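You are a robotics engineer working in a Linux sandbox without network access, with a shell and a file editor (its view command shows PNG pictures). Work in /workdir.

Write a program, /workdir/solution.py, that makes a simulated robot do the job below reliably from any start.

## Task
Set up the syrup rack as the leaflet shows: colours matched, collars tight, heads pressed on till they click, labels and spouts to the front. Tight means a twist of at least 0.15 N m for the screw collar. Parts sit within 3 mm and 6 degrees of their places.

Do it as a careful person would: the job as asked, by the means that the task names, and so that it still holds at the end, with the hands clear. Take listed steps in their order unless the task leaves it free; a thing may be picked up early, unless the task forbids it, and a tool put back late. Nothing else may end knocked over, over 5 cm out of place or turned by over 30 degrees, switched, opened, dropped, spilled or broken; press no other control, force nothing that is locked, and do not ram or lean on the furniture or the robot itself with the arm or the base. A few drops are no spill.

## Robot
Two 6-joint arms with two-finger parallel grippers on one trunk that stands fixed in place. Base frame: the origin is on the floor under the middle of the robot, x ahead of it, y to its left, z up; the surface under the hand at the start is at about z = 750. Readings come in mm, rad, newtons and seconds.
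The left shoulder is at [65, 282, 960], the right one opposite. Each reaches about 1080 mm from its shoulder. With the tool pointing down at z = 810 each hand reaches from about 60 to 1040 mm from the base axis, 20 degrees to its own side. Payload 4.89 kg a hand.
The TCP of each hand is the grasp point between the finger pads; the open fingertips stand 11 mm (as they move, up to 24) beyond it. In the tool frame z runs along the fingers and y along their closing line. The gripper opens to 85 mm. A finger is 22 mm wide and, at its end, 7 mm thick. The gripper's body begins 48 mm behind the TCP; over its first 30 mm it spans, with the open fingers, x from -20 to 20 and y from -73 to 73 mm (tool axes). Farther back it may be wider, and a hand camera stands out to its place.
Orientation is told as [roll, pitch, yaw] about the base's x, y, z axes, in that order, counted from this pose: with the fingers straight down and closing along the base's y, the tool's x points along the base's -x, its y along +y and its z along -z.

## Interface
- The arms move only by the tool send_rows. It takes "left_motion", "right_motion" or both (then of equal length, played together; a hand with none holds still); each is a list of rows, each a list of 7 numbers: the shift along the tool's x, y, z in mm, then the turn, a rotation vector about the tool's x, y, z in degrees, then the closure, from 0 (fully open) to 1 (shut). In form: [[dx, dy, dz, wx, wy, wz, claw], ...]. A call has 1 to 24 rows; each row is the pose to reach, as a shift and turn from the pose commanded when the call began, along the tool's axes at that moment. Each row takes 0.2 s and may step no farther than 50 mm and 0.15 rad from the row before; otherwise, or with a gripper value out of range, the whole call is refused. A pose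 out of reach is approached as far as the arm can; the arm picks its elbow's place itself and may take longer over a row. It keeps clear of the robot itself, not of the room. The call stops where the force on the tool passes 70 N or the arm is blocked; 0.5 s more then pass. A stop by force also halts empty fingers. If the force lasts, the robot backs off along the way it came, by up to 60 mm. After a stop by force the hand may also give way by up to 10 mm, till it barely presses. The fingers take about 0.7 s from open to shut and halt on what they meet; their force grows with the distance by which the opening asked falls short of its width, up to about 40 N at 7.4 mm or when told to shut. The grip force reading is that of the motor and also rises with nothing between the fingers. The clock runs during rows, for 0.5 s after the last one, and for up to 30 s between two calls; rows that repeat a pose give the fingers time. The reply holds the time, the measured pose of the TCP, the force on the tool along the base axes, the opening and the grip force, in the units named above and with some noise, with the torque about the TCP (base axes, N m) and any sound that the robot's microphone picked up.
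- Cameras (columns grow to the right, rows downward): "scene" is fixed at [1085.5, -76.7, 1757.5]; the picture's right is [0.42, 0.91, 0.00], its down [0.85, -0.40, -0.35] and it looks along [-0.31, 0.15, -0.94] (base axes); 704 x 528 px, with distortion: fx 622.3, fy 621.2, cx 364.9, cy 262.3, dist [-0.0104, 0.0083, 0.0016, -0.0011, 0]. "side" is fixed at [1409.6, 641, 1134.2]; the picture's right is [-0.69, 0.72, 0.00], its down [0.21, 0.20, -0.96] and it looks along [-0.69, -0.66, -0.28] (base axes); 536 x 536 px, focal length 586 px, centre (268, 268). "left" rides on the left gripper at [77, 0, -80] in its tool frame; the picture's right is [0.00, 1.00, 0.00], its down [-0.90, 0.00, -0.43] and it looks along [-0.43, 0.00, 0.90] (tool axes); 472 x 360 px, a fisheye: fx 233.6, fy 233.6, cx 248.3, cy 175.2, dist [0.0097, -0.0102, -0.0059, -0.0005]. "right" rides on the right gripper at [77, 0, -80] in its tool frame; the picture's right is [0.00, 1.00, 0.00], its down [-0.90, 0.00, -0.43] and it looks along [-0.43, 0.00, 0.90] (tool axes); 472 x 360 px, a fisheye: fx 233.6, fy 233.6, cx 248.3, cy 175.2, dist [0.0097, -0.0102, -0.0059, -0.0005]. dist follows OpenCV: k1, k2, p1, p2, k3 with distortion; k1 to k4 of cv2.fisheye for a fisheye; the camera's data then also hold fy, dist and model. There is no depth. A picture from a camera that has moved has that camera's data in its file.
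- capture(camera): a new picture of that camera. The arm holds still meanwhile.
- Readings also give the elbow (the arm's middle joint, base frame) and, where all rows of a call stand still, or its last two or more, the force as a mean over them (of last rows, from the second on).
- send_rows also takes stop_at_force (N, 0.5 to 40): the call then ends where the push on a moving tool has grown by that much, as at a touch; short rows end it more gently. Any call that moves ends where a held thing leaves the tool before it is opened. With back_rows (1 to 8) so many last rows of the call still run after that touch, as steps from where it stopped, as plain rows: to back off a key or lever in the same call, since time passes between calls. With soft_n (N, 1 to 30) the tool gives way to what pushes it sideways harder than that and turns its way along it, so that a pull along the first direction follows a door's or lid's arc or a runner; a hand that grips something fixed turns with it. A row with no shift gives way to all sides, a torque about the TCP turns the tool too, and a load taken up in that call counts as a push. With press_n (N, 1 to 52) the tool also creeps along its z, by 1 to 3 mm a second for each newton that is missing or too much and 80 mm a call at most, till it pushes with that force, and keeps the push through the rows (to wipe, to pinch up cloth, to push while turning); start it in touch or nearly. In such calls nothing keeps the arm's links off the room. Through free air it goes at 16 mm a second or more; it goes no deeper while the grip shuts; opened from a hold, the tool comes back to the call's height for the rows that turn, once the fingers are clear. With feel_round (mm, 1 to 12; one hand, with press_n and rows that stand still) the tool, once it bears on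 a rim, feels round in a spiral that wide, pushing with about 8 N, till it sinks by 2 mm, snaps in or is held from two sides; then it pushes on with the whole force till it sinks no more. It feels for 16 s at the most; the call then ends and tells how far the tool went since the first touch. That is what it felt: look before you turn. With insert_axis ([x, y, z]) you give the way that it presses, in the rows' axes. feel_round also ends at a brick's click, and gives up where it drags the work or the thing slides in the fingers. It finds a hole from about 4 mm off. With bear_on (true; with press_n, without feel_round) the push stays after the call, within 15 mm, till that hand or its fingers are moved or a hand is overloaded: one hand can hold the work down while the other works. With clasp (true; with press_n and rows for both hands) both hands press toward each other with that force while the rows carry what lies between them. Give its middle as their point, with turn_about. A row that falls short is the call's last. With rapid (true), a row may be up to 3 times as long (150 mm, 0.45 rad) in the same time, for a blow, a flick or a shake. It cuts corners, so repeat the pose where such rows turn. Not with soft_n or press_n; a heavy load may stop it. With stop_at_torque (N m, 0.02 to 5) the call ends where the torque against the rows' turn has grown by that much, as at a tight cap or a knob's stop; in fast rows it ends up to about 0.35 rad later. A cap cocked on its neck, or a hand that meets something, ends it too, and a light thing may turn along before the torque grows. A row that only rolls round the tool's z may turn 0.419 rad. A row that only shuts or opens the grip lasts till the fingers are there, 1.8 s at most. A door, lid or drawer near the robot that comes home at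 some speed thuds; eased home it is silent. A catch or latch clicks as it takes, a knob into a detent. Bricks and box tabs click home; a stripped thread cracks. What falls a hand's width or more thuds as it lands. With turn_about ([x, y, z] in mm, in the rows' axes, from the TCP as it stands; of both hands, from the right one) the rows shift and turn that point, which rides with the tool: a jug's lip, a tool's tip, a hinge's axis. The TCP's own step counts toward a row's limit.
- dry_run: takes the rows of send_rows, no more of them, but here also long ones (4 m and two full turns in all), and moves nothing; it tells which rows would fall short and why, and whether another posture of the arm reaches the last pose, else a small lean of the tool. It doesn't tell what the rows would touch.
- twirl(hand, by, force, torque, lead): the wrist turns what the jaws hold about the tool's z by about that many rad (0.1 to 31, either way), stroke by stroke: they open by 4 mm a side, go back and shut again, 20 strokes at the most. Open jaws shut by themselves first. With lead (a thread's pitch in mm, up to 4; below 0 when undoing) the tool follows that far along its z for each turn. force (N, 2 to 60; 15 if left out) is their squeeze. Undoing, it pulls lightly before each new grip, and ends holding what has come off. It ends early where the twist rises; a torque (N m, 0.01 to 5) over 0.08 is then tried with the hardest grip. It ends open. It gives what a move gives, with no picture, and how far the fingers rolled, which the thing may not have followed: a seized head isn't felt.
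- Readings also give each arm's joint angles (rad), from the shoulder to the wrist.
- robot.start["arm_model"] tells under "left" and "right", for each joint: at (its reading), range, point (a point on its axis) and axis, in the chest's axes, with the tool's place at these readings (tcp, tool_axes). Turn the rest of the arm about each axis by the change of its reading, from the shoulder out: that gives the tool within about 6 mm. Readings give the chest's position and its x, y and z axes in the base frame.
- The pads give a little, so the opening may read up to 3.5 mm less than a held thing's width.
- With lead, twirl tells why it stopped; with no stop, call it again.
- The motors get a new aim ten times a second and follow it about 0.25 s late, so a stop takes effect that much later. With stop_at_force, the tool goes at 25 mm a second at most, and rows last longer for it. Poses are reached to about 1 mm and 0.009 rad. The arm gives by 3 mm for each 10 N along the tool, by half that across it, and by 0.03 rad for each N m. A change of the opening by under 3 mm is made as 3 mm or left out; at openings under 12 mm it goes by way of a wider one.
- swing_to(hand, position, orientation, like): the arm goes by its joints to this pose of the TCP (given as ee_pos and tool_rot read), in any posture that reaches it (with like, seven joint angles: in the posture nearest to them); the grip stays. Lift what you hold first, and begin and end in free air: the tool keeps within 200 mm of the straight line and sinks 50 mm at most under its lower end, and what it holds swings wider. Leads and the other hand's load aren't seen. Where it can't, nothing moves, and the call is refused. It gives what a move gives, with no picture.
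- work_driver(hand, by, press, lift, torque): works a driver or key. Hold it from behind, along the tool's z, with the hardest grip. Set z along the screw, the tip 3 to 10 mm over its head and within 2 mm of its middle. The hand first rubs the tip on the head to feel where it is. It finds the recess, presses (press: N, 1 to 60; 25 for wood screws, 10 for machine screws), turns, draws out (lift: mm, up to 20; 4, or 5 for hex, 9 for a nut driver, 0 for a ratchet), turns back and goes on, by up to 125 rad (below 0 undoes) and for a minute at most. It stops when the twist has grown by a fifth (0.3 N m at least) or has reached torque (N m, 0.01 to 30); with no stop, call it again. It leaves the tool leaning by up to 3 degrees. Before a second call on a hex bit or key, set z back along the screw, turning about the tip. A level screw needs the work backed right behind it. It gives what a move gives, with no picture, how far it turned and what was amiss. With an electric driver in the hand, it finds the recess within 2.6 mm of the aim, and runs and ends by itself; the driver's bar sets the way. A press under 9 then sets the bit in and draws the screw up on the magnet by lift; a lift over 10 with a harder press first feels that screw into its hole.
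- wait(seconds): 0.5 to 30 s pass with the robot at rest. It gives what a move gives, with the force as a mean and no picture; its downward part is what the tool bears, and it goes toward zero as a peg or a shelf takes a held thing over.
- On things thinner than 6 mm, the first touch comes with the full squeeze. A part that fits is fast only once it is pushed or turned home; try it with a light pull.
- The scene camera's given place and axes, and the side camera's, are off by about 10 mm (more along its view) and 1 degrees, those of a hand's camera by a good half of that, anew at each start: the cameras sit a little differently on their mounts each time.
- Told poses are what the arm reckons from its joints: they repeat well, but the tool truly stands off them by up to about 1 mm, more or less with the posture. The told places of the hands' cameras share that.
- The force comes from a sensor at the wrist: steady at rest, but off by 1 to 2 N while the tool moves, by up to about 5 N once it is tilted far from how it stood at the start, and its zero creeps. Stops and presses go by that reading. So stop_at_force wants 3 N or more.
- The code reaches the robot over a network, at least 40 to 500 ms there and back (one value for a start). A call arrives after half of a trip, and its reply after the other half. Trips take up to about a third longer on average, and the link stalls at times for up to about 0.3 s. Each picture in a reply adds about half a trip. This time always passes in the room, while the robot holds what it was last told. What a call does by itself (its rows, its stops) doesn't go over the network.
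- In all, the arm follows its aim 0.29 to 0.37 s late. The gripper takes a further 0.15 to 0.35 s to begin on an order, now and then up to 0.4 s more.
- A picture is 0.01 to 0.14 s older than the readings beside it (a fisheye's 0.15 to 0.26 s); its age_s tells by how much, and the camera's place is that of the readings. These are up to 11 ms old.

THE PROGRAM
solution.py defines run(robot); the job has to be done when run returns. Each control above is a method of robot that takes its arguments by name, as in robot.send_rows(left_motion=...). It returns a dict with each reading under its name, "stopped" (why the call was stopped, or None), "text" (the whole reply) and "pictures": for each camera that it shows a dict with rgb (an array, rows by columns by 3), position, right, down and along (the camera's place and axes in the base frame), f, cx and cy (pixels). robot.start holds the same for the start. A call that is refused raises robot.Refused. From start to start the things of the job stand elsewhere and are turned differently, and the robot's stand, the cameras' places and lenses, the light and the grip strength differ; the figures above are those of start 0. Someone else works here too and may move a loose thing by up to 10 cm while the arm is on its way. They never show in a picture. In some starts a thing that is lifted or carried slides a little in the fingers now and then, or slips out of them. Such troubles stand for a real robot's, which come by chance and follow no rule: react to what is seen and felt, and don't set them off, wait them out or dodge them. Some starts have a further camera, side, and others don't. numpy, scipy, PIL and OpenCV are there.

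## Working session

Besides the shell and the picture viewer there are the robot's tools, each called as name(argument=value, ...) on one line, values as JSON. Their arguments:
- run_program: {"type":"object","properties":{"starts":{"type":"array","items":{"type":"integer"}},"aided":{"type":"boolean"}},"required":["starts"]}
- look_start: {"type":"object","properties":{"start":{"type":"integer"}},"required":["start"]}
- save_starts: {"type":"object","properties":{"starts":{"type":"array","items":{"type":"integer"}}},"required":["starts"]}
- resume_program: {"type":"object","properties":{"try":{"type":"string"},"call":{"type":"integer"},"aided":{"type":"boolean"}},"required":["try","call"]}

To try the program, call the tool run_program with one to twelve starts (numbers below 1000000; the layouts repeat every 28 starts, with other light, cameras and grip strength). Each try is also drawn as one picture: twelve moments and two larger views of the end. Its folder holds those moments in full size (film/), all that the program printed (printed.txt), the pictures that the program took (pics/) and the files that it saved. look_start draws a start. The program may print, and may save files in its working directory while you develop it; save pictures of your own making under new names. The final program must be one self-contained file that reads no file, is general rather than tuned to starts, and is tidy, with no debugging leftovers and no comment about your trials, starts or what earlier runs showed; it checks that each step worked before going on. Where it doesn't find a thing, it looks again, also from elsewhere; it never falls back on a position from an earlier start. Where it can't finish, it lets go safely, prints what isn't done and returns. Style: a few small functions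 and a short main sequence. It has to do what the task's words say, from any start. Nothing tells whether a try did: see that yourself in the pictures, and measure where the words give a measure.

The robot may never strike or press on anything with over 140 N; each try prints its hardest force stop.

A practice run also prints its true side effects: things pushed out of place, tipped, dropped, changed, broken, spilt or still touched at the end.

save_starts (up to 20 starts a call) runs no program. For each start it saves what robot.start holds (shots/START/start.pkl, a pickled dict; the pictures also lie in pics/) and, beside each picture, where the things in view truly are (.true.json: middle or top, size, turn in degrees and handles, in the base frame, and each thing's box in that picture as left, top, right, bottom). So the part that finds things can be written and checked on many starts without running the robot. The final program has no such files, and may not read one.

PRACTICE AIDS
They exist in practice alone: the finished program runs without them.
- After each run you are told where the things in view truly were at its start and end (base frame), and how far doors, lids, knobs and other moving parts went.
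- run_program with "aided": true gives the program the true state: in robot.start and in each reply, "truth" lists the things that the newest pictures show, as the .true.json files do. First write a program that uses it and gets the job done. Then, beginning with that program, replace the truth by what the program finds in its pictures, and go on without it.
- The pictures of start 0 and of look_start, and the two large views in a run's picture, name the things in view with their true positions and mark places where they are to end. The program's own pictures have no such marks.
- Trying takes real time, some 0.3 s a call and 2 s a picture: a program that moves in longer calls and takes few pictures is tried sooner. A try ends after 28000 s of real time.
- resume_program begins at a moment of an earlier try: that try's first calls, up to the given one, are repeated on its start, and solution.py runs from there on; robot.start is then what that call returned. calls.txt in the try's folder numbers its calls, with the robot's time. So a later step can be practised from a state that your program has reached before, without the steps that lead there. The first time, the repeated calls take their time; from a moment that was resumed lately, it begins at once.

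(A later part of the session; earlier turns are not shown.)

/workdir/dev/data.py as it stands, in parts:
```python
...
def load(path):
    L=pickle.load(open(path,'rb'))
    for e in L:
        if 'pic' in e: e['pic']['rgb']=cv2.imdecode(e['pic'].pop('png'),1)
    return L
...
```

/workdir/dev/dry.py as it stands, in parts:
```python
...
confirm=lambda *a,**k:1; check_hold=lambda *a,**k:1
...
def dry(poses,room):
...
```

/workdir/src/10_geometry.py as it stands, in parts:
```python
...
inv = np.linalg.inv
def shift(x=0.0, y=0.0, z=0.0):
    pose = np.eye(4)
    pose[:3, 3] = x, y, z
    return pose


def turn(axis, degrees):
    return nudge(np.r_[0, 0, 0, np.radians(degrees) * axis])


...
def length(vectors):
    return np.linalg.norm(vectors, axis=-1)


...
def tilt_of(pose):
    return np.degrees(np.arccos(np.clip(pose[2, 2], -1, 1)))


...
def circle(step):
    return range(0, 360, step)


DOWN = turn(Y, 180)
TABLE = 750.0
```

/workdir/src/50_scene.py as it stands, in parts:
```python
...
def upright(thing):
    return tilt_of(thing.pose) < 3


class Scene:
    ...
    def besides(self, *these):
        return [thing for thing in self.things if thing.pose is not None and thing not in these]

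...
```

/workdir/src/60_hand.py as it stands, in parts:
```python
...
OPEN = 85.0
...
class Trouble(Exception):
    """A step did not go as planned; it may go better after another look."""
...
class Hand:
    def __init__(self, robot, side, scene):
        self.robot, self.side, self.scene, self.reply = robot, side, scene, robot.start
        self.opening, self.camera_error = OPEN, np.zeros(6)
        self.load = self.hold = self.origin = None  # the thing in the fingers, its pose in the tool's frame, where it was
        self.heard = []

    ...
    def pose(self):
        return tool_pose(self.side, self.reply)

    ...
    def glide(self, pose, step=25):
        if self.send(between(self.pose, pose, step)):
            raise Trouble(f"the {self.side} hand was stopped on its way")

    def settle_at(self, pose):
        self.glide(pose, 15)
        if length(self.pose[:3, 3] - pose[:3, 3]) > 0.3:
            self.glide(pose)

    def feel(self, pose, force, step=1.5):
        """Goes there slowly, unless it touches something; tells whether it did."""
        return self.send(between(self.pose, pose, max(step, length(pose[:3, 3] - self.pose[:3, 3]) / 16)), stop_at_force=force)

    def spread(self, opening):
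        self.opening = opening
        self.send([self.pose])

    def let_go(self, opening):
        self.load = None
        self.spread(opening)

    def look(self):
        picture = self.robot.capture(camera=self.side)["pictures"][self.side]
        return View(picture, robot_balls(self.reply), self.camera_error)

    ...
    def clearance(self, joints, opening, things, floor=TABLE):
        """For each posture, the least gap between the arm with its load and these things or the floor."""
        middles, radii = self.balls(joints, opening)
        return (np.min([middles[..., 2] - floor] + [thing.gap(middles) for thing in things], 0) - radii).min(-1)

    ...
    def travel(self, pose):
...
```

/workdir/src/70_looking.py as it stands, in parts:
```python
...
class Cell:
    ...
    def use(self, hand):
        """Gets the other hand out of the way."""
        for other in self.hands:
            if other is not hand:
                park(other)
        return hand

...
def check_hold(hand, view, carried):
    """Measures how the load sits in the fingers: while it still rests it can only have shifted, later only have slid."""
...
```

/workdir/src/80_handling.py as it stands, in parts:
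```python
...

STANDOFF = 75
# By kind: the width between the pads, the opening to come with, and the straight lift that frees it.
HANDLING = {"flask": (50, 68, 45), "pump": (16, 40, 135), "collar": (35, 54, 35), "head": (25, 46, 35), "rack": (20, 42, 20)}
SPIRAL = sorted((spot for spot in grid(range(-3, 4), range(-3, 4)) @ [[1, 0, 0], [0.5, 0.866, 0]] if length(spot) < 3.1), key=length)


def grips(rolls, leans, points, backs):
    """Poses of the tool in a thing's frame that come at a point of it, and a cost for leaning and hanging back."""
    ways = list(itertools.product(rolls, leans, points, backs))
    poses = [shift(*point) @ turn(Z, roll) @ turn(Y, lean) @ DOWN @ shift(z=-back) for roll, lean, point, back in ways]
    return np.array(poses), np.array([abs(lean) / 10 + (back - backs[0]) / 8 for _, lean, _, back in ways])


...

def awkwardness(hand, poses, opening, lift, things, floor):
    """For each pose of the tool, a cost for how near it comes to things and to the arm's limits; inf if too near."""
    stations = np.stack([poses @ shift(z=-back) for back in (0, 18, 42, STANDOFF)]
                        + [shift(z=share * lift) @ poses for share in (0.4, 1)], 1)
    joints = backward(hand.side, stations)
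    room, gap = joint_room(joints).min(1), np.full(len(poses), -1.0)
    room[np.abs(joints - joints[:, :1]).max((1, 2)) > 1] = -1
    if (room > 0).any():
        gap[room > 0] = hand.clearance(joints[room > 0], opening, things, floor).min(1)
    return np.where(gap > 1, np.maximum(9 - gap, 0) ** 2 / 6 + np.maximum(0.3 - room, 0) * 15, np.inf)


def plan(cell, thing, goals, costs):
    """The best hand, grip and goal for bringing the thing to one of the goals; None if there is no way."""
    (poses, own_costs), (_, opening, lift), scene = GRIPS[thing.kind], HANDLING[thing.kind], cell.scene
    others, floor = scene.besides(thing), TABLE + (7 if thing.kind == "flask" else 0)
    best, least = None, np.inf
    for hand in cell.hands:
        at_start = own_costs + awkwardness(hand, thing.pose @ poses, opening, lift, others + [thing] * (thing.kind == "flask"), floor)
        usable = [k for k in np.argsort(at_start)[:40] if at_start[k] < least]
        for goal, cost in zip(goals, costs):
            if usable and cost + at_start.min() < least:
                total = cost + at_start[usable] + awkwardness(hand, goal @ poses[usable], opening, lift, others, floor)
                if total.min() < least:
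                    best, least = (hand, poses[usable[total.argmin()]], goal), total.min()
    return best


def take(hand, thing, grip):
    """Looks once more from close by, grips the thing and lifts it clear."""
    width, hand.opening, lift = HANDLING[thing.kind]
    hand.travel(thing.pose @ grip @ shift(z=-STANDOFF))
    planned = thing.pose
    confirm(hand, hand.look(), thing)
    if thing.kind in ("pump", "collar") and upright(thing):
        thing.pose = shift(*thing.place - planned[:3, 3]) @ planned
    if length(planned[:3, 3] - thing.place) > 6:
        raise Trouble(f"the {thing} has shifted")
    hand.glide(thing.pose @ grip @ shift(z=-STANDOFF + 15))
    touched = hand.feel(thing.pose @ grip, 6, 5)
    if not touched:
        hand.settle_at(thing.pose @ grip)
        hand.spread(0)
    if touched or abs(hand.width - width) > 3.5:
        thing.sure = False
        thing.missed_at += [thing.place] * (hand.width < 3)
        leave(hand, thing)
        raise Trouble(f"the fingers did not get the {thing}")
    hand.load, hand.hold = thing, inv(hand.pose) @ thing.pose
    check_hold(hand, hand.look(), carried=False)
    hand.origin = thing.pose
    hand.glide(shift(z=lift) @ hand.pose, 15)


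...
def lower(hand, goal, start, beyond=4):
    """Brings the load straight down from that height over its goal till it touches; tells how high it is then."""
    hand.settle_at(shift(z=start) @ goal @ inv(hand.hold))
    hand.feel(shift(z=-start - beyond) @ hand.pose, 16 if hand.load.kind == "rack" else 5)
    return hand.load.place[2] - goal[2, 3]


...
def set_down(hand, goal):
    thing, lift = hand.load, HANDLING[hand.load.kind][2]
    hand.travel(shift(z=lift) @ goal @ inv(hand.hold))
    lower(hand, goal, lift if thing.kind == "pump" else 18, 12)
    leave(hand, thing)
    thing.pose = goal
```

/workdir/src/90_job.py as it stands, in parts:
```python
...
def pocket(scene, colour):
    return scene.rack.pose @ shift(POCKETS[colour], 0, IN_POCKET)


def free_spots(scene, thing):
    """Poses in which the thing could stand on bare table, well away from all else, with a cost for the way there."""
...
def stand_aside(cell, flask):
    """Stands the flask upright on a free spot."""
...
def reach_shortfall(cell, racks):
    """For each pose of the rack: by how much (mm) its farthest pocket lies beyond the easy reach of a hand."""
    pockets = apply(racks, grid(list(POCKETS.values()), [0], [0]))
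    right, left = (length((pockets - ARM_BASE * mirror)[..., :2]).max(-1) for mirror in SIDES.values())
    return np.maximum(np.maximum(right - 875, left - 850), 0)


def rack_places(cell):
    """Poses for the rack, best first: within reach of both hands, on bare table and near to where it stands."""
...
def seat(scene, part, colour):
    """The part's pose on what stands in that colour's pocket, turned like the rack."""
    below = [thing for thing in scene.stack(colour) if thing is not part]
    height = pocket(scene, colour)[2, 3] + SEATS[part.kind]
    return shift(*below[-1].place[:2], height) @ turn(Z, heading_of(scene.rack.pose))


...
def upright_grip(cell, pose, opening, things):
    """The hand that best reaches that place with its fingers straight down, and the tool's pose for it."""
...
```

```bash
cd /workdir && cat src/90* dev/trace_tail.py dev/traced.txt dev/dry.py dev/rp.py dev/env.py dev/par.sh dev/tr.sh; nproc; free -g
```

```text
# ---------------------------------------------------------------- the steps of the leaflet

IN_POCKET = 59  # heights of a part's middle over that of the rack (flask) or of the flask (the others)
SEATS = {"pump": 79, "collar": 65, "head": 112}
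LOOSE = 5  # how much higher a collar sits before it is screwed on
TWIST = 0.28


def pocket(scene, colour):
    return scene.rack.pose @ shift(POCKETS[colour], 0, IN_POCKET)


def free_spots(scene, thing):
    """Poses in which the thing could stand on bare table, well away from all else, with a cost for the way there."""
    spots = GROUND[::5, ::5].reshape(-1, 3)
    gaps = np.min([other.gap(spots + height * Z) for other in scene.besides(thing) for height in (10, 120)], 0)
    costs = (np.maximum(130 - gaps, 0) / 15 + length(spots - scene.rack.place) / 200
             + np.maximum(length((spots - ARM_BASE)[:, :2]) - 740, 0) / 20)
    costs[(scene.room_at(spots) < 48) | (gaps < 55)] = np.inf
    best = [k for k in np.argsort(costs)[:40:5] if np.isfinite(costs[k])]
    rests = resting(thing.shape, turns(circle(30)))
    return [shift(*spots[k]) @ rest for k in best for rest in rests], np.repeat(costs[best], len(rests))


def stand_aside(cell, flask):
    """Stands the flask upright on a free spot."""
    chosen = plan(cell, flask, *free_spots(cell.scene, flask))
    if chosen is None:
        raise Trouble(f"no grip on the {flask} is free")
    hand, grip, goal = chosen
    take(cell.use(hand), flask, grip)
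    set_down(hand, goal)
    flask.sure = False


def reach_shortfall(cell, racks):
    """For each pose of the rack: by how much (mm) its farthest pocket lies beyond the easy reach of a hand."""
    pockets = apply(racks, grid(list(POCKETS.values()), [0], [0]))
    right, left = (length((pockets - ARM_BASE * mirror)[..., :2]).max(-1) for mirror in SIDES.values())
    return np.maximum(np.maximum(right - 875, left - 850), 0)


def rack_places(cell):
    """Poses for the rack, best first: within reach of both hands, on bare table and near to where it stands."""
    scene, rack = cell.scene, cell.scene.rack
    ways = grid(np.arange(-160, 161, 8), np.arange(-160, 161, 8), np.arange(-90, 91, 6))
    poses = np.array([shift(x, y) @ rack.pose @ turn(Z, angle) for x, y, angle in ways])
    costs = reach_shortfall(cell, poses) / 4 + length(ways[:, :2]) / 100 + np.abs(ways[:, 2]) / 90
    outline = grid(np.linspace(-115, 115, 13), [-43, 0, 43], [0])
    room = scene.room_at(apply(poses, outline)).min(1)
    costs += np.maximum(20 - room, 0) / 10
    found = []
    for k in np.argsort(np.where(room >= 10, costs, np.inf))[:min(600, (room >= 10).sum())]:
        way = apply(np.array(between(rack.pose, poses[k], 30)), outline) + 12 * Z
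        if min(other.gap(way[len(way) // 3:]).min() for other in scene.besides(rack)) > 8 and len(found) < 20:
            found.append(k)
    return poses[found], costs[found]


def set_up_rack(cell):
    scene, rack = cell.scene, cell.scene.rack
    cell.know(rack)
    if reach_shortfall(cell, rack.pose) < 10:
        return True
    chosen = plan(cell, rack, *rack_places(cell))
    if chosen is None or reach_shortfall(cell, chosen[2]) > reach_shortfall(cell, rack.pose) - 10:
        return True
    hand, grip, goal = chosen
    take(cell.use(hand), rack, grip)
    hand.glide(shift(z=20) @ goal @ inv(hand.hold), 15)
    lower(hand, goal, 12)
    leave(hand, rack)
    rack.pose = goal
    confirm(hand, hand.look(), rack)


def right_flask(cell, colour):
    flask = cell.scene.flasks[colour]
    cell.know(flask)
    if upright(flask):
        return True
    stand_aside(cell, flask)


def sits(part, goal):
    askew = abs(heading_of(inv(goal) @ part.pose)) > 4 and part.kind in ("flask", "head")
    return length(part.place - goal[:3, 3]) < 6 and upright(part) and not askew


def release(hand, goal):
    """Lets the load go in its place, and looks whether it stays there."""
    part = hand.load
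    leave(hand, part)
    part.pose = goal
    confirm(hand, hand.look(), part)


def seat_flask(cell, colour):
    scene, flask = cell.scene, cell.scene.flasks[colour]
    cell.know(scene.rack)
    cell.know(flask)
    flask.home = sits(flask, pocket(scene, colour))
    if flask.home:
        return True
    chosen = upright(flask) and plan(cell, flask, [pocket(scene, colour)], [0])
    if not chosen:
        return stand_aside(cell, flask)
    hand, grip, goal = chosen
    take(cell.use(hand), flask, grip)
    hand.travel(shift(z=110) @ goal @ inv(hand.hold))
    view = hand.look()
    check_hold(hand, view, carried=True)
    confirm(hand, view, scene.rack, scene.riders())
    scene.rack.sure = False
    if insert(hand, pocket(scene, colour), 38, 14, 1.4) < -4:
        raise Trouble(f"there is no pocket under the {flask}")
    scene.rack.sure = True
    release(hand, pocket(scene, colour))


def seat(scene, part, colour):
    """The part's pose on what stands in that colour's pocket, turned like the rack."""
    below = [thing for thing in scene.stack(colour) if thing is not part]
    height = pocket(scene, colour)[2, 3] + SEATS[part.kind]
    return shift(*below[-1].place[:2], height) @ turn(Z, heading_of(scene.rack.pose))


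def bring(cell, part, colour, rise, spins):
    """Takes the part and holds it over its flask; gives the hand and the part's goal as measured from there."""
    scene = cell.scene
    chosen = plan(cell, part, [seat(scene, part, colour) @ spin for spin in spins], np.zeros(len(spins)))
    if chosen is None:
        raise Trouble(f"no hand can bring the {part} to its flask")
    hand, grip, goal = chosen
    spin = inv(seat(scene, part, colour)) @ goal
    take(cell.use(hand), part, grip)
    hand.travel(shift(z=rise) @ goal @ inv(hand.hold))
    view = hand.look()
    check_hold(hand, view, carried=True)
    flask, *riders = scene.stack(colour)
    confirm(hand, view, flask, riders)
    if riders:
        confirm(hand, view, riders[-1], riders[:-1], 1.5)
    return hand, seat(scene, part, colour) @ spin


def insert_pump(cell, colour):
    pump = cell.scene.pumps[colour]
    cell.know(pump)
    pump.home = sits(pump, seat(cell.scene, pump, colour))
    if pump.home:
        return True
    hand, goal = bring(cell, pump, colour, 140, turns(circle(30)))
    insert(hand, goal, 130, 15, 1.5)
    release(hand, goal)


def put_on_collar(cell, colour):
    collar = cell.scene.collars[colour]
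    cell.know(collar)
    loose = shift(z=LOOSE) @ seat(cell.scene, collar, colour)
    collar.home = sits(collar, loose)
    if collar.home:
        return True
    hand, goal = bring(cell, collar, colour, 75, turns(circle(30)))
    insert(hand, goal, 58, 24, 1.5, 0)
    release(hand, shift(z=LOOSE) @ goal)


def upright_grip(cell, pose, opening, things):
    """The hand that best reaches that place with its fingers straight down, and the tool's pose for it."""
    poses = pose @ np.array(turns(circle(15))) @ DOWN
    costs = np.array([awkwardness(hand, poses, opening, 0, things, TABLE) + length(hand.pose[:3, 3] - pose[:3, 3]) / 50
                      - poses[:, :3, 0] @ hand.pose[:3, 0] for hand in cell.hands])
    if np.isinf(costs.min()):
        raise Trouble("no hand reaches the flask from above")
    which, k = np.unravel_index(costs.argmin(), costs.shape)
    return cell.use(cell.hands[which]), poses[k]


def tighten_collar(cell, colour):
    scene, collar = cell.scene, cell.scene.collars[colour]
    goal = seat(scene, collar, colour)
    hand, pose = upright_grip(cell, goal @ shift(z=LOOSE + 17), HANDLING["collar"][1], scene.besides(collar))
    hand.opening = HANDLING["collar"][1]
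    hand.travel(pose @ shift(z=-STANDOFF))
    flask, pump, _ = scene.stack(colour)
    confirm(hand, hand.look(), flask, [pump, collar])
    pose[:2, 3] = flask.place[:2]
    if hand.feel(pose, 6, 5):
        leave(hand, collar)
        raise Trouble(f"something is in the way over the {flask}")
    hand.reply = reply = hand.robot.twirl(hand=hand.side, by=18, force=20, torque=TWIST, lead=3)
    leave(hand, collar)
    collar.pose = seat(scene, collar, colour)
    confirm(hand, hand.look(), collar)
    return "twist" in (reply["stopped"] or "")


def ease_off(hand, free):
    for _ in range(4):
        if hand.push > free + 3:
            hand.glide(shift(z=(hand.push - free) / 2.4) @ hand.pose, 8)


def press_head(cell, colour):
    head = cell.scene.heads[colour]
    cell.know(head)
    hand, goal = bring(cell, head, colour, 60, [np.eye(4)])
    free, hand.heard = hand.push, []
    on_stem = lower(hand, shift(*5 * hand.pose[:3, 1]) @ goal, 24, 0)
    height = insert(hand, goal, on_stem + 3, on_stem - 2.5, 1.0, 8 - on_stem + 3)
    check_hold(hand, hand.look(), carried=True)
    hand.glide(head.pose @ turn(Z, heading_of(inv(head.pose) @ goal)) @ inv(hand.hold))
    hand.feel(shift(z=-30) @ hand.pose, 40, 2)
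    ease_off(hand, free)
    release(hand, goal)
    head.home = any("snap" in sound for sound in hand.heard)
    return head.home


def persist(step, cell, *arguments):
    """Repeats the step till it reports success; after trouble, what is held goes back to where it was."""
    for _ in range(7):
        try:
            for hand in cell.hands:
                if hand.load:
                    set_down(hand, hand.origin)
            if step(cell, *arguments):
                return
        except Trouble as trouble:
            print(trouble)
    raise Trouble("gave up")


def run(robot):
    cell = Cell(robot)
    try:
        cell.get_to_know()
        for colour in COLOURS:
            persist(right_flask, cell, colour)
        persist(set_up_rack, cell)
        for steps in ([seat_flask], [insert_pump], [put_on_collar, tighten_collar], [press_head]):
            for colour in COLOURS:
                for step in steps:
                    persist(step, cell, colour)
        cell.use(None)
    except Trouble as trouble:
        print("Not done:", trouble)


# ================= development only: record and trace
import pickle as _pk, time as _time, traceback as _tb, functools as _ft, os as _os
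_LOG, _TR, _ST = [], [], {'depth': 0, 'truth': []}
np.set_printoptions(precision=2, suppress=True, linewidth=200)
def _say(*a): _TR.append('%3d ' % len(_LOG) + ' ' * _ST['depth'] + ' '.join(str(x) for x in a))
def _p(P): return 'None' if P is None else '(%.1f %.1f %.1f h%.1f t%.1f)' % (*P[:3, 3], heading_of(P), tilt_of(P))
_NAMES = {'cream': 'vanilla', 'orange': 'caramel', 'green': 'mint'}
def _true(th):
    n = {'flask': _NAMES.get(th.colour, '') + ' flask', 'pump': th.colour + ' pump', 'head': th.colour + ' pump head', 'collar': 'screw collar', 'rack': 'syrup rack'}.get(th.kind)
    c = [t for t in _ST['truth'] if t['name'] == n]
    if not c or th.pose is None: return ''
    mine = apply(th.pose, np.array([{'pump': (0, 0, -48), 'head': (0, -14, 0)}.get(th.kind, (0, 0, 0))], float))[0]
    t = min(c, key=lambda t: length(mine - t['centre']))
    return 'err%s true h%s t%s' % ((mine - t['centre']).round(1), t.get('yaw'), t.get('tilt'))
def _s(x):
    if isinstance(x, Thing): return str(x)
    if isinstance(x, Hand): return x.side
    if isinstance(x, np.ndarray) and x.shape == (4, 4): return _p(x)
    if isinstance(x, (float, np.floating)): return '%.2f' % x
    if isinstance(x, (str, int, bool, np.bool_)): return str(x)
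    if isinstance(x, tuple): return ' '.join(_s(y) for y in x)
    return ''
_SNAPS = []
def _snap():
    c = _ST.get('cell')
    if c: _SNAPS.append((len(_LOG), [{k: v for k, v in vars(t).items() if k != 'shape'} for t in c.scene.things], c.scene.room,
        [dict(reply={k: v for k, v in h.reply.items() if k != 'pictures'}, opening=h.opening, camera_error=h.camera_error, hold=h.hold, origin=h.origin, load=c.scene.things.index(h.load) if h.load else None) for h in c.hands]))
_ci = Cell.__init__
def _init(c, r): _ci(c, r); _ST['cell'] = c
Cell.__init__ = _init
def _wrap(f, quiet=False):
    @_ft.wraps(f)
    def g(*a, **k):
        if not quiet: _say(f.__name__, _s(a)); _ST['depth'] += 1; _snap()
        t0 = _time.process_time(); r = None
        try:
            r = f(*a, **k); return r
        finally:
            if not quiet: _ST['depth'] -= 1
            ths = [x for x in a if isinstance(x, Thing)] or [x.load for x in a if isinstance(x, Hand) and x.load]
            h = [x for x in a if isinstance(x, Hand)]
            if quiet or _s(r): _say(f.__name__, _s(a) if quiet else '', '->', _s(r), *([_p(ths[0].pose), '' if ths[0].sure else 'UNSURE', '' if ths[0].faces_known else 'FACES?', _true(ths[0])] if ths and quiet else []),
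                               *(['hold', six_of(h[0].hold @ DOWN) * [1, 1, 1, 57.3, 57.3, 57.3]] if 'hold' in f.__name__ and h and h[0].hold is not None else []))
    return g
for _n in _LOUD.split():
    if _n in globals(): globals()[_n] = _wrap(globals()[_n])
for _n in _QUIET.split():
    if '.' in _n:
        _c, _m = _n.split('.')
        if hasattr(globals()[_c], _m): setattr(globals()[_c], _m, _wrap(getattr(globals()[_c], _m), True))
    elif _n in globals(): globals()[_n] = _wrap(globals()[_n], True)
_print = print
def print(*a): _say('PRINT', *a); _snap(); _print(len(_LOG), *a)
_WAS = {}
def _watch(r):
    if not r.get('truth') or 'left_ee_pos' not in r: return
    tools = [inv(tool_pose(sd, r)) for sd in SIDES]
    collars = [k for k in _WAS if k.startswith('screw collar')]
    for t in r['truth']:
        c = np.array(t['centre']); rel = [apply(P, c[None])[0] for P in tools]; key = t['name']
        if key == 'screw collar':
            cost = lambda k: min(length(_WAS[k][0] - c), *[length(a - b) + 1 for a, b in zip(_WAS[k][1], rel)])
            if len([k for k in _WAS if k.startswith(key)]) < 3 and (not collars or min(map(cost, collars)) > 10): key += str(len([k for k in _WAS if k.startswith(key)]))
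            elif collars: key = min(collars, key=cost); collars.remove(key)
        if key in _WAS:
            c0, rel0, t0 = _WAS[key]
            if length(c - c0) > 2.5 and min(length(a - b) for a, b in zip(rel, rel0)) > 3.1:
                j = int(np.argmin([length(x) for x in rel0]))
                _say('!! MOVED', key, c0, '->', c, 'yaw', t0.get('yaw'), t.get('yaw'), 'tilt', t0.get('tilt'), t.get('tilt'), *(['in tool', rel0[j].round(1), rel[j].round(1)] if length(rel0[j]) < 110 else []))
        _WAS[key] = c, rel, t
class _Rec:
    def __init__(s, r):
        s._r, s.Refused = r, r.Refused; s.start = {k: v for k, v in r.start.items() if k != 'truth'}
        _ST['start'] = {k: v for k, v in s.start.items() if k != 'pictures'}
    def __getattr__(s, n):
        def f(**k):
            r = getattr(s._r, n)(**k); e = {a: b for a, b in r.items() if a != 'pictures'}
            if r.get('pictures'): e['pictures'] = {c: {**p, 'rgb': cv2.imencode('.png', p['rgb'])[1]} for c, p in r['pictures'].items()}
            _LOG.append((n, k, e))
            _watch(r)
            if n == 'capture': _ST['truth'] = r.get('truth') or []
            extra = {a: b for a, b in r.items() if b is not None and not a.startswith(('left_', 'right_', 'chest', 'truth', 'pictures', 'text', 'time_s', 'left joints', 'right joints'))}
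            opt = {a: b for a, b in k.items() if 'motion' not in a and a != 'camera'}
            if n != 'capture' and (extra or (opt and list(opt) != ['stop_at_force'])) and not (str(r.get('stopped')).count('changed by as much') and 'heard' not in extra):
                sd = k.get('hand') or ('left' if 'left_motion' in k else 'right')
                _say('*', n, opt, r[sd + '_ee_pos'], 'F', r[sd + '_wrist_force'], 'T', r[sd + '_wrist_torque'], 'w', r[sd + '_gripper_width'], str({a: b for a, b in extra.items() if not a.startswith('stopped in')}).replace("the force on the tool changed by as much as was asked; the commanded pose now lies on the row's", 'FORCE')[:260])
            return {a: b for a, b in r.items() if a != 'truth'}
        return f
_run = run
def run(robot):
    t0 = _time.time()
    try: _run(_Rec(robot))
    except Exception: _say(_tb.format_exc()); _print(_tb.format_exc()[-600:])
    finally:
        import resource
        _say('real %.0f s, cpu %.0f s, %d MB' % (_time.time() - t0, _time.process_time(), resource.getrusage(0).ru_maxrss / 1000))
        open('trace.txt', 'w').write('\n'.join(_TR) + '\n')
        if type(robot).__name__ != 'Replay': _pk.dump((_ST['start'], _LOG), open('rec.pkl', 'wb')); _pk.dump(_SNAPS, open('snaps.pkl', 'wb'))
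right_flask stand_aside set_up_rack seat_flask insert_pump put_on_collar tighten_collar press_head set_down
Scene.find Scene.find_front confirm check_hold lower plan take
# kinematic stand-in: tests plans and routes only
exec(open('/workdir/dev/env.py').read())
import traceback
POSE={}; W={}; STAT={}
Hand.pose=property(lambda h:POSE[h.side]); Hand.width=property(lambda h:W[h.side]); Hand.push=0
def send(h,poses,**o):
    for a,b in zip([h.pose]+list(poses),poses):
        d=six_of(inv(a)@b); assert length(d[:3])<50 and length(d[3:])<0.15,('step',d)
    J=backward(h.side,np.array(poses)); STAT['rows']+=len(poses)+5
    g=h.clearance(J,h.width,[t for t in h.scene.besides(h.load) if length(t.place-STAT.get('at',0))>1])
    if joint_room(J).min()<-0.06: STAT['log'].append('limit %.2f %s'%(joint_room(J).min(),np.nan_to_num(np.minimum(J-JOINT_RANGE[:,0],JOINT_RANGE[:,1]-J),nan=-1).min(0).argmin()))
    if STAT.get('travel') and g.min()<3: STAT['log'].append('gap %.0f'%g.min())
    POSE[h.side]=poses[-1]; W[h.side]=h.opening or STAT['w']; h.heard.append('snap'); h.mind_load(); return False
Hand.send=send; Hand.look=lambda h:None
_tr=Hand.travel
def tr(h,p): STAT['travel']=1; _tr(h,p); STAT['travel']=0
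Hand.travel=tr
confirm=lambda *a,**k:1; check_hold=lambda *a,**k:1
_take=take
def take(h,t,g):
    STAT['w']=HANDLING[t.kind][0]; lean=180-tilt_of(g); pl=180-tilt_of(t.pose@g)
    if lean>1 or pl>1 or t.kind=='rack': STAT['log'].append('%s:%s %.0f>%.0f'%(h.side[0],str(t).replace(' ','_'),pl,lean))
    _take(h,t,g)
def lower(h,goal,start,beyond=4):
    h.settle_at(shift(z=start)@goal@inv(h.hold)); h.glide(goal@inv(h.hold)); return 12 if start==24 else 0
def know(c,t): t.sure=True
Cell.know=know; Cell.get_to_know=lambda c:None
def dry(poses,room):
    POSE.update(right=shift(577,-234,1120)@DOWN,left=shift(659,309,1130)@DOWN); W.update(left=85,right=85); STAT.update(rows=0,log=[])
    i=Cell.__init__
    def init(c,r):
        i(c,r); c.scene.room=room; STAT['cell']=c
        for t,p in zip(c.scene.things,poses): t.pose=p; t.sure=True
    Cell.__init__=init
    try: run(types.SimpleNamespace(start={},twirl=lambda **k:{'stopped':'twist','fingers rolled':9}))
    finally: Cell.__init__=i
if __name__=='__main__':
  for s in ([int(a) for a in sys.argv[2:]] or sorted(surveys()))[int(sys.argv[1])::2]:
    poses,room=pickle.load(open(f'cache/found{s}.pkl','rb')); t0=time.time()
    print=lambda *a:STAT['log'].append('PRINT '+' '.join(map(str,a)))
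    dry(poses,room); del print
    print(s,'%.0fs'%(time.time()-t0),'rows',STAT['rows'],'rack',length(STAT['cell'].scene.rack.place-poses[2][:3,3]).round(),*dict.fromkeys(STAT['log']),sep=' | ',flush=True)
# helpers for looking into a recorded try
exec(open('/workdir/dev/env.py').read())
import replay as RP
def rec(name):
    start,log=RP.recorded(name); return start,log
def view_at(log,k,err=np.zeros(6)):
    """k = call number (1-based) of a capture"""
    n,a,r=log[k-1]; assert n=='capture',n
    j=k-2
    while 'left_ee_pos' not in log[j][2]: j-=1
    p=r['pictures'][a['camera']]; p={**p,'rgb':cv2.imdecode(p['rgb'],1)}
    v=View(p,robot_balls(log[j][2]),err); v.read=log[j][2]; v.camera=a['camera']; v.truth=r.get('truth'); v.tool=tool_pose(a['camera'],v.read); return v
def cal(name,log):
    f=f'/workdir/cache/cal_{name}.pkl'
    if not os.path.exists(f):
        E={}
        for s in SIDES:
            ks=[k+1 for k,e in enumerate(log) if e[0]=='capture' and e[1]['camera']==s][:6]
            E[s]=calibrate([view_at(log,k) for k in ks])
        pickle.dump(E,open(f,'wb'))
    return pickle.load(open(f,'rb'))
def cview(name,k):
    s,log=rec(name); E=cal(name,log); return view_at(log,k,E[log[k-1][1]['camera']])
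def cell_at(name,k):
    """the program's state at the last snapshot up to call k"""
    sn=[x for x in pickle.load(open(f'/workdir/runs/{name}/snaps.pkl','rb')) if x[0]<=k][-1]
    c=Cell(types.SimpleNamespace(start={})); c.scene.room=sn[2]
    for t,d in zip(c.scene.things,sn[1]): vars(t).update(d)
    for h,d in zip(c.hands,sn[3]): vars(h).update(d); h.load=None if d['load'] is None else c.scene.things[d['load']]
    return c
import sys,time,glob,os,pickle,types; sys.path.insert(0,'/workdir/dev')
for _f in sorted(glob.glob('/workdir/src/*.py')): exec(compile(open(_f).read(),_f,'exec'))
from data import *; from mont import *
np.set_printoptions(precision=2,suppress=True,linewidth=200)
def views_of(s):
    L=load(surveys()[s]); f=f'/workdir/cache/cal{s}.pkl'; T={}
    for e in L:
        for t in e['truth']: T.setdefault((t['name'],tuple(t['centre'])),t)
    L=L[1:]
    if not os.path.exists(f):
        pickle.dump({c:calibrate([View(e['pic'],robot_balls(e['read']),np.zeros(6)) for e in L if e['tag']=='survey' and e['cam']==c]) for c in SIDES},open(f,'wb'))
    E=pickle.load(open(f,'rb')); V=[]
    for e in L:
        v=View(e['pic'],robot_balls(e['read']),E[e['cam']]); v.tag=e['tag']; v.read=e['read']; v.camera=e['cam']; V.append(v)
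    return V,list(T.values())
FL={'vanilla':'cream','caramel':'orange','mint':'green'}
def true_things(T):
    out=[]
    for t in T:
        n=t['name']; P=shift(*t['centre'])@turn(Z,t.get('yaw',0)); w=n.split()
        if n=='syrup rack': th=Thing('rack','dark',P)
        elif w[-1]=='flask': th=Thing('flask',FL[w[0]],P)
        elif w[-1]=='pump': th=Thing('pump',w[0],P@shift(z=48))
        elif w[-1]=='head': th=Thing('head',w[0],P@shift(y=14))
        elif w[-1]=='collar': th=Thing('collar','dark',P)
        elif n.startswith('wide'): th=Thing('board','pale',shift(*t['centre'][:2],756)@turn(Z,t['yaw']-90))
        elif n=='leaflet': th=Thing('leaflet','pale',shift(*t['centre'][:2],750)@turn(Z,t['yaw']-90)@shift(96.5-74,0,132.6))
        else: continue
        th.t=t; out.append(th)
    return out
def overlay(v,things,scale=3,about=None,size=60,col=(0,0,255)):
    im=cv2.resize(v.rgb[...,::-1],None,fx=scale,fy=scale,interpolation=cv2.INTER_CUBIC)
    for th in things:
        _,_,p,m,l=th.shape.outline(th.pose[None],v.eye); ok=~np.any([o.hides(p,v.eye) for o in things],0)
        for u in (v.project(p[ok])+.5)*scale-.5: cv2.circle(im,tuple(np.round(u*16).astype(int)),14,col,-1,cv2.LINE_AA,4)
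    if about is not None:
        c=((v.project(np.array([about],float))[0]+.5)*scale).astype(int); r=size*scale
        im=cv2.copyMakeBorder(im,2*r,2*r,2*r,2*r,cv2.BORDER_CONSTANT); c=np.clip(c,-r,np.array(im.shape[1::-1])-3*r)+2*r
        im=im[c[1]-r:c[1]+r,c[0]-r:c[0]+r]
    return im
#!/bin/bash
cd /workdir; export OMP_NUM_THREADS=1 OPENBLAS_NUM_THREADS=1; f=$1; shift
python3 $f 0 "$@" > /tmp/a.txt 2>&1 & python3 $f 1 "$@" > /tmp/b.txt 2>&1; wait; cat /tmp/a.txt /tmp/b.txt | tr -s ' '
#!/bin/bash
# tr.sh RUN FROM TO
awk -v a=$2 -v b=$3 '$1>=a && $1<=b' /workdir/runs/$1/trace.txt | sed -e "s/{'stopped': .stopped in row/STOP/; s/FORCE line, as far along as the tool got.}//; s/(right hand)://; s/(left hand)://; s/send_rows //; s/  */ /g; s/true h/h/; s/{'stop_at_force': \([0-9]*\)}/saf\1/" | cut -c1-${4:-230}
2
               total        used        free      shared  buff/cache   available
Mem:               3           0           3           0           0           3
Swap:              0           0           0
```

```bash
cd /workdir && python3 - <<'EOF'
import re
p='src/80_handling.py'; s=open(p).read()
old=s[s.index('# By kind: the width'):s.index('SPIRAL =')]
new='''# By kind: the width between the pads, the opening to come with, and the straight lift that frees it.
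HANDLING = {"flask": (50, 68, 45), "pump": (16, 40, 135), "collar": (35, 54, 35), "head": (25, 46, 35), "rack": (20, 42, 20)}
'''
s=s.replace(old,new)
open(p,'w').write(s)
EOF
cat dev/build.py; cat dev/replay.py | head -40; ls runs | tail -30
```

```text
import glob,sys
src=''.join(open(f).read() for f in sorted(glob.glob('/workdir/src/*.py')))
if 'final' not in sys.argv:
    src+='\n_LOUD="%s"\n_QUIET="%s"\n'%tuple(open('/workdir/dev/traced.txt').read().strip().split('\n'))+open('/workdir/dev/trace_tail.py').read()
open('/workdir/solution.py','w').write(src); compile(src,'solution.py','exec'); print(src.count('\n'),'lines')
# replay.py RUN : runs the built solution.py against a recorded try; writes /tmp/replay/trace.txt
import sys,pickle,cv2,os,glob
class End(BaseException): pass
def recorded(name): return pickle.load(open(glob.glob(f'/workdir/runs/{name}/rec.pkl')[0],'rb'))
class Replay:
    replaying=True; Refused=KeyError
    def __init__(s,name,upto=1e9): s.start,s.log=recorded(name); s.k=0; s.upto=upto
    def __getattr__(s,n):
        def f(**k):
            if s.k>=min(len(s.log),s.upto): raise End(s.k)
            if n=='send_rows' and s.log[s.k][0]=='capture': return dict(s.log[s.k-1][2])
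            while n=='capture' and s.k<len(s.log)-1 and s.log[s.k][0]=='send_rows':
                a,r=s.log[s.k][1:]; s.k+=1
                for h in s.cell.hands:
                    if h.side+'_motion' in a: h.reply=r
            if s.log[s.k][0]!=n: raise End(s.k)
            r=dict(s.log[s.k][2]); s.k+=1
            if 'pictures' in r: r['pictures']={c:{**p,'rgb':cv2.imdecode(p['rgb'],1)} for c,p in r['pictures'].items()}
            return r
        return f
def replay(name,upto=1e9,own=False):
    f=f'/workdir/runs/{name}/solution.py' if own else '/workdir/solution.py'
    G={}; exec(compile(open(f).read(),f,'exec'),G); os.makedirs('/tmp/replay',exist_ok=True); os.chdir('/tmp/replay')
    C=G['Cell']; i=C.__init__
    def init(s,r): i(s,r); G['cell']=Replay.cell=s
    C.__init__=init
    try: G['run'](Replay(name,upto))
    except End as e: print('log ends at',e)
    os.chdir('/workdir'); return G
if __name__=='__main__': replay(sys.argv[1])
011_start4
011_start5
011_start6
011_start7
011_start8
011_start9
012_start12
012_start13
012_start15
012_start16
012_start19
012_start20
012_start21
012_start22
012_start23
012_start25
012_start27
013_start5
014_start29
014_start30
014_start32
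014_start33
014_start34
014_start36
014_start37
014_start41
014_start44
014_start45
014_start46
014_start52
```

```bash
cd /workdir && python3 - <<'EOF'
p='src/80_handling.py'; s=open(p).read()
a=s.index('# By kind: the width'); b=s.index('SPIRAL =')
s=s[:a]+s[b:]
a=s.index('def grips('); b=s.index('def awkwardness')
s=s[:a]+'''def grips(rolls, leans, points, backs, cost=0):
    """Poses of the tool in a thing's frame that come at a point of it, each with a cost for leaning and hanging back."""
    return [(shift(*point) @ turn(Z, roll) @ turn(Y, lean) @ DOWN @ shift(z=-back), cost + abs(lean) / 10 + (back - backs[0]) / 8)
            for roll, lean, point, back in itertools.product(rolls, leans, points, backs)]


class Manner:
    """How a thing is taken: the widths between the pads, the opening to come with, the lift that frees it, the grips."""

    def __init__(self, widths, opening, lift, ways):
        self.widths, self.opening, self.lift = widths, opening, lift
        self.grips, self.costs = map(np.array, zip(*ways))


BY_FACES = grips(circle(90), range(-90, 91, 15), (32 * Z, 8 * Z), (0, 8, 15))
BY_EDGES = grips([roll for roll in circle(15) if roll % 90], range(-90, 91, 15), (32 * Z, 8 * Z, -20 * Z), (0, 8), 12)
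UPRIGHT_MANNERS = {
    "flask": Manner((46, 54), 68, 45, BY_FACES),
    "pump": Manner((12, 20), 40, 135, grips(circle(15), range(-30, 31, 10), [-3 * Z], [22])),
    "collar": Manner((31, 39), 54, 35, grips(circle(15), range(-20, 21, 10), [0 * Z], [17])),
    "head": Manner((21, 29), 46, 35, grips((90, 270, 75, 105, 255, 285, 62, 118, 242, 298), range(-20, 21, 10), [3 * Z], [19])),
    "rack": Manner((16, 24), 42, 20, grips((90, 270), range(-20, 21, 10), (-35 * X, 35 * X), [20])),
}
TIPPED_MANNERS = {"flask": [UPRIGHT_MANNERS["flask"], Manner((46, 68), 78, 45, BY_EDGES)]}


def manners(thing):
    return [UPRIGHT_MANNERS[thing.kind]] if upright(thing) else TIPPED_MANNERS.get(thing.kind, [])


'''+s[b:]
a=s.index('def plan('); b=s.index('def lower(')
s=s[:a]+'''def plan(cell, thing, goals, costs):
    """The best hand, manner, grip and goal for bringing the thing to one of the goals; None if there is no way."""
    others, floor = cell.scene.besides(thing), TABLE + (7 if thing.kind == "flask" else 0)
    best, least = None, np.inf
    for manner, hand in itertools.product(manners(thing), cell.hands):
        at_start = manner.costs + awkwardness(hand, thing.pose @ manner.grips, manner,
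                                              others + [thing] * (thing.kind == "flask"), floor)
        usable = [k for k in np.argsort(at_start)[:40] if at_start[k] < least]
        for goal, cost in zip(goals, costs):
            if usable and cost + at_start.min() < least:
                total = cost + at_start[usable] + awkwardness(hand, goal @ manner.grips[usable], manner, others, floor)
                if total.min() < least:
                    best, least = (hand, manner, manner.grips[usable[total.argmin()]], goal), total.min()
    return best


def take(cell, thing, goals, costs):
    """Picks the thing up so that it can be brought to one of the goals; gives the hand and that goal."""
    chosen = plan(cell, thing, goals, costs)
    if chosen is None:
        raise NoGrip(f"no hand has a free grip on the {thing}")
    hand, manner, grip, goal = chosen
    cell.use(hand)
    hand.opening = hand.parting = manner.opening
    hand.travel(thing.pose @ grip @ shift(z=-STANDOFF))
    planned = thing.pose
    confirm(hand, hand.look(), thing)
    if thing.kind in ("pump", "collar") and upright(thing):
        thing.pose = shift(*thing.place - planned[:3, 3]) @ planned
    if length(planned[:3, 3] - thing.place) > 6:
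        raise Trouble(f"the {thing} has shifted")
    hand.glide(thing.pose @ grip @ shift(z=-STANDOFF + 15))
    touched = hand.feel(thing.pose @ grip, 6, 5)
    if not touched:
        hand.settle_at(thing.pose @ grip)
        hand.spread(0)
    if touched or not manner.widths[0] < hand.width < manner.widths[1]:
        thing.sure = False
        thing.missed_at += [thing.place] * (hand.width < 3)
        leave(hand)
        raise Trouble(f"the fingers did not get the {thing}")
    hand.load, hand.hold = thing, inv(hand.pose) @ thing.pose
    check_hold(hand, hand.look(), carried=False)
    hand.origin = thing.pose
    hand.glide(shift(z=manner.lift) @ hand.pose, 15)
    return hand, goal


def leave(hand):
    hand.let_go()
    hand.glide(hand.pose @ shift(z=-STANDOFF), 15)


'''+s[b:]
s=s.replace('def awkwardness(hand, poses, opening, lift, things, floor):','def awkwardness(hand, poses, manner, things, floor):')
s=s.replace('[shift(z=share * lift) @ poses for share in (0.4, 1)]','[shift(z=share * manner.lift) @ poses for share in (0.4, 1)]')
s=s.replace('hand.clearance(joints[room > 0], opening, things, floor)','hand.clearance(joints[room > 0], manner.opening, things, floor)')
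s=s.replace('thing, lift = hand.load, HANDLING[hand.load.kind][2]','thing, lift = hand.load, UPRIGHT_MANNERS[hand.load.kind].lift')
s=s.replace('    leave(hand, thing)\n    thing.pose = goal','    leave(hand)\n    thing.pose = goal')
s=s.replace('STANDOFF = 75\n','STANDOFF = 75\n')
s=s.replace('def grips(rolls','class NoGrip(Trouble):\n    """The thing can\'t be taken as it stands."""\n\n\ndef grips(rolls')
open(p,'w').write(s)

p='src/60_hand.py'; s=open(p).read()
s=s.replace('''        self.opening, self.camera_error = OPEN, np.zeros(6)
''','''        self.opening = self.parting = OPEN  # the opening asked for now, and the one that frees the load
        self.camera_error = np.zeros(6)
''')
s=s.replace('''    def let_go(self, opening):
        self.load = None
        self.spread(opening)''','''    def let_go(self):
        self.load = None
        self.spread(self.parting)''')
open(p,'w').write(s)

p='src/90_job.py'; s=open(p).read()
s=s.replace('''    chosen = plan(cell, flask, *free_spots(cell.scene, flask))
    if chosen is None:
        raise Trouble(f"no grip on the {flask} is free")
    hand, grip, goal = chosen
    take(cell.use(hand), flask, grip)
    set_down(hand, goal)
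    flask.sure = False
''','''    set_down(*take(cell, flask, *free_spots(cell.scene, flask)))
    flask.sure = False
''')
s=s.replace('''    chosen = plan(cell, rack, *rack_places(cell))
    if chosen is None or reach_shortfall(cell, chosen[2]) > reach_shortfall(cell, rack.pose) - 10:
        return True
    hand, grip, goal = chosen
    take(cell.use(hand), rack, grip)
''','''    poses, costs = rack_places(cell)
    better = reach_shortfall(cell, poses) < reach_shortfall(cell, rack.pose) - 10
    try:
        hand, goal = take(cell, rack, poses[better], costs[better])
    except NoGrip:
        return True
''')
s=s.replace("    leave(hand, rack)\n","    leave(hand)\n").replace("    leave(hand, part)\n","    leave(hand)\n").replace("leave(hand, collar)","leave(hand)")
s=s.replace('''    chosen = upright(flask) and plan(cell, flask, [pocket(scene, colour)], [0])
    if not chosen:
        return stand_aside(cell, flask)
    hand, grip, goal = chosen
    take(cell.use(hand), flask, grip)
''','''    if not (upright(flask) and plan(cell, flask, [pocket(scene, colour)], [0])):
        return stand_aside(cell, flask)
    hand, goal = take(cell, flask, [pocket(scene, colour)], [0])
''')
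s=s.replace('''    chosen = plan(cell, part, [seat(scene, part, colour) @ spin for spin in spins], np.zeros(len(spins)))
    if chosen is None:
        raise Trouble(f"no hand can bring the {part} to its flask")
    hand, grip, goal = chosen
    spin = inv(seat(scene, part, colour)) @ goal
    take(cell.use(hand), part, grip)
''','''    aim = seat(scene, part, colour)
    hand, goal = take(cell, part, [aim @ spin for spin in spins], np.zeros(len(spins)))
''')
s=s.replace("    return hand, seat(scene, part, colour) @ spin\n","    return hand, seat(scene, part, colour) @ inv(aim) @ goal\n")
s=s.replace("def upright_grip(cell, pose, opening, things):","def upright_grip(cell, pose, manner, things):").replace("awkwardness(hand, poses, opening, 0, things, TABLE)","awkwardness(hand, poses, manner, things, TABLE)")
s=s.replace('''HANDLING["collar"][1], scene.besides(collar))
    hand.opening = HANDLING["collar"][1]
''','''UPRIGHT_MANNERS["collar"], scene.besides(collar))
    hand.opening = hand.parting = UPRIGHT_MANNERS["collar"].opening
''')
open(p,'w').write(s)

p='dev/dry.py'; s=open(p).read()
a=s.index('def take('); b=s.index('def lower(')
s=s[:a]+'''_plan=plan
def plan(c,t,G,C):
    r=_plan(c,t,G,C)
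    if r:
        h,m,g,goal=r; STAT['w']=m.widths[0]+3; lean=180-tilt_of(g); pl=180-tilt_of(t.pose@g)
        if lean>1 or pl>1 or t.kind=='rack': STAT['log'].append('%s:%s %.0f>%.0f%s'%(h.side[0],str(t).replace(' ','_'),pl,lean,' EDGE'*(m.opening>70)))
    return r
'''+s[b:]
open(p,'w').write(s)
EOF
grep -n HANDLING src/*.py; time dev/par.sh dev/dry.py 19 23 3 7 10 11 12 14
```

```text
19 | 3s | rows | 2120 | rack | 0.0 | r:green_flask 10>90 EDGE | l:green_head 20>20
3 | 5s | rows | 2438 | rack | 40.0 | r:orange_flask 62>30 | r:green_flask 62>30 | r:rack 0>0 | l:cream_pump 10>10 | l:orange_pump 10>10 | l:green_head 10>10
10 | 4s | rows | 2435 | rack | 116.0 | r:cream_flask 9>15 | r:green_flask 61>30 | l:rack 0>0 | r:orange_flask 15>15
12 | 3s | rows | 2371 | rack | 0.0 | r:cream_flask 45>45 | r:green_flask 61>30
23 | 5s | rows | 2416 | rack | 36.0 | r:cream_flask 21>75 EDGE | r:orange_flask 48>30 | r:rack 0>0
7 | 4s | rows | 2189 | rack | 45.0 | r:green_flask 46>45 | r:rack 0>0
11 | 4s | rows | 2263 | rack | 0.0 | r:orange_flask 12>0 | r:green_flask 31>60 | l:cream_head 10>10
14 | 4s | rows | 2397 | rack | 0.0 | r:cream_flask 32>45 | l:orange_flask 6>30 | r:green_flask 47>45
real	0m17.392s
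user	0m32.443s
sys	0m0.583s
```

```bash
cd /workdir && python3 - <<'EOF'
p='src/90_job.py'; s=open(p).read()
a=s.index('def stand_aside'); b=s.index('def reach_shortfall')
s=s[:a]+'''def stand_aside(cell, flask):
    """Stands the flask upright on a free spot; if it is hemmed in, a neighbour goes first."""
    loose = [other for other in cell.scene.flasks.values() if other.sure and not other.home]
    for each in sorted(loose, key=lambda other: length(other.place - flask.place)):
        goals, costs = free_spots(cell.scene, each)
        if plan(cell, each, goals, costs):
            set_down(*take(cell, each, goals, costs))
            each.sure = False
            return
    raise Trouble(f"no hand has a free grip on the {flask}")


'''+s[b:]
s=s.replace('''    try:
        hand, goal = take(cell, rack, poses[better], costs[better])
    except NoGrip:
        return True
''','''    if not plan(cell, rack, poses[better], costs[better]):
        return True
    hand, goal = take(cell, rack, poses[better], costs[better])
''')
open(p,'w').write(s)
p='src/80_handling.py'; s=open(p).read()
a=s.index('class NoGrip'); b=s.index('def grips(')
s=s[:a]+s[b:]
s=s.replace('raise NoGrip','raise Trouble')
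open(p,'w').write(s)
EOF
dev/par.sh dev/dry.py 19 23 && python3 dev/build.py
```

```text
19 | 3s | rows | 2120 | rack | 0.0 | r:green_flask 10>90 EDGE | l:green_head 20>20
23 | 6s | rows | 2416 | rack | 36.0 | r:cream_flask 21>75 EDGE | r:orange_flask 48>30 | r:rack 0>0
1454 lines
```

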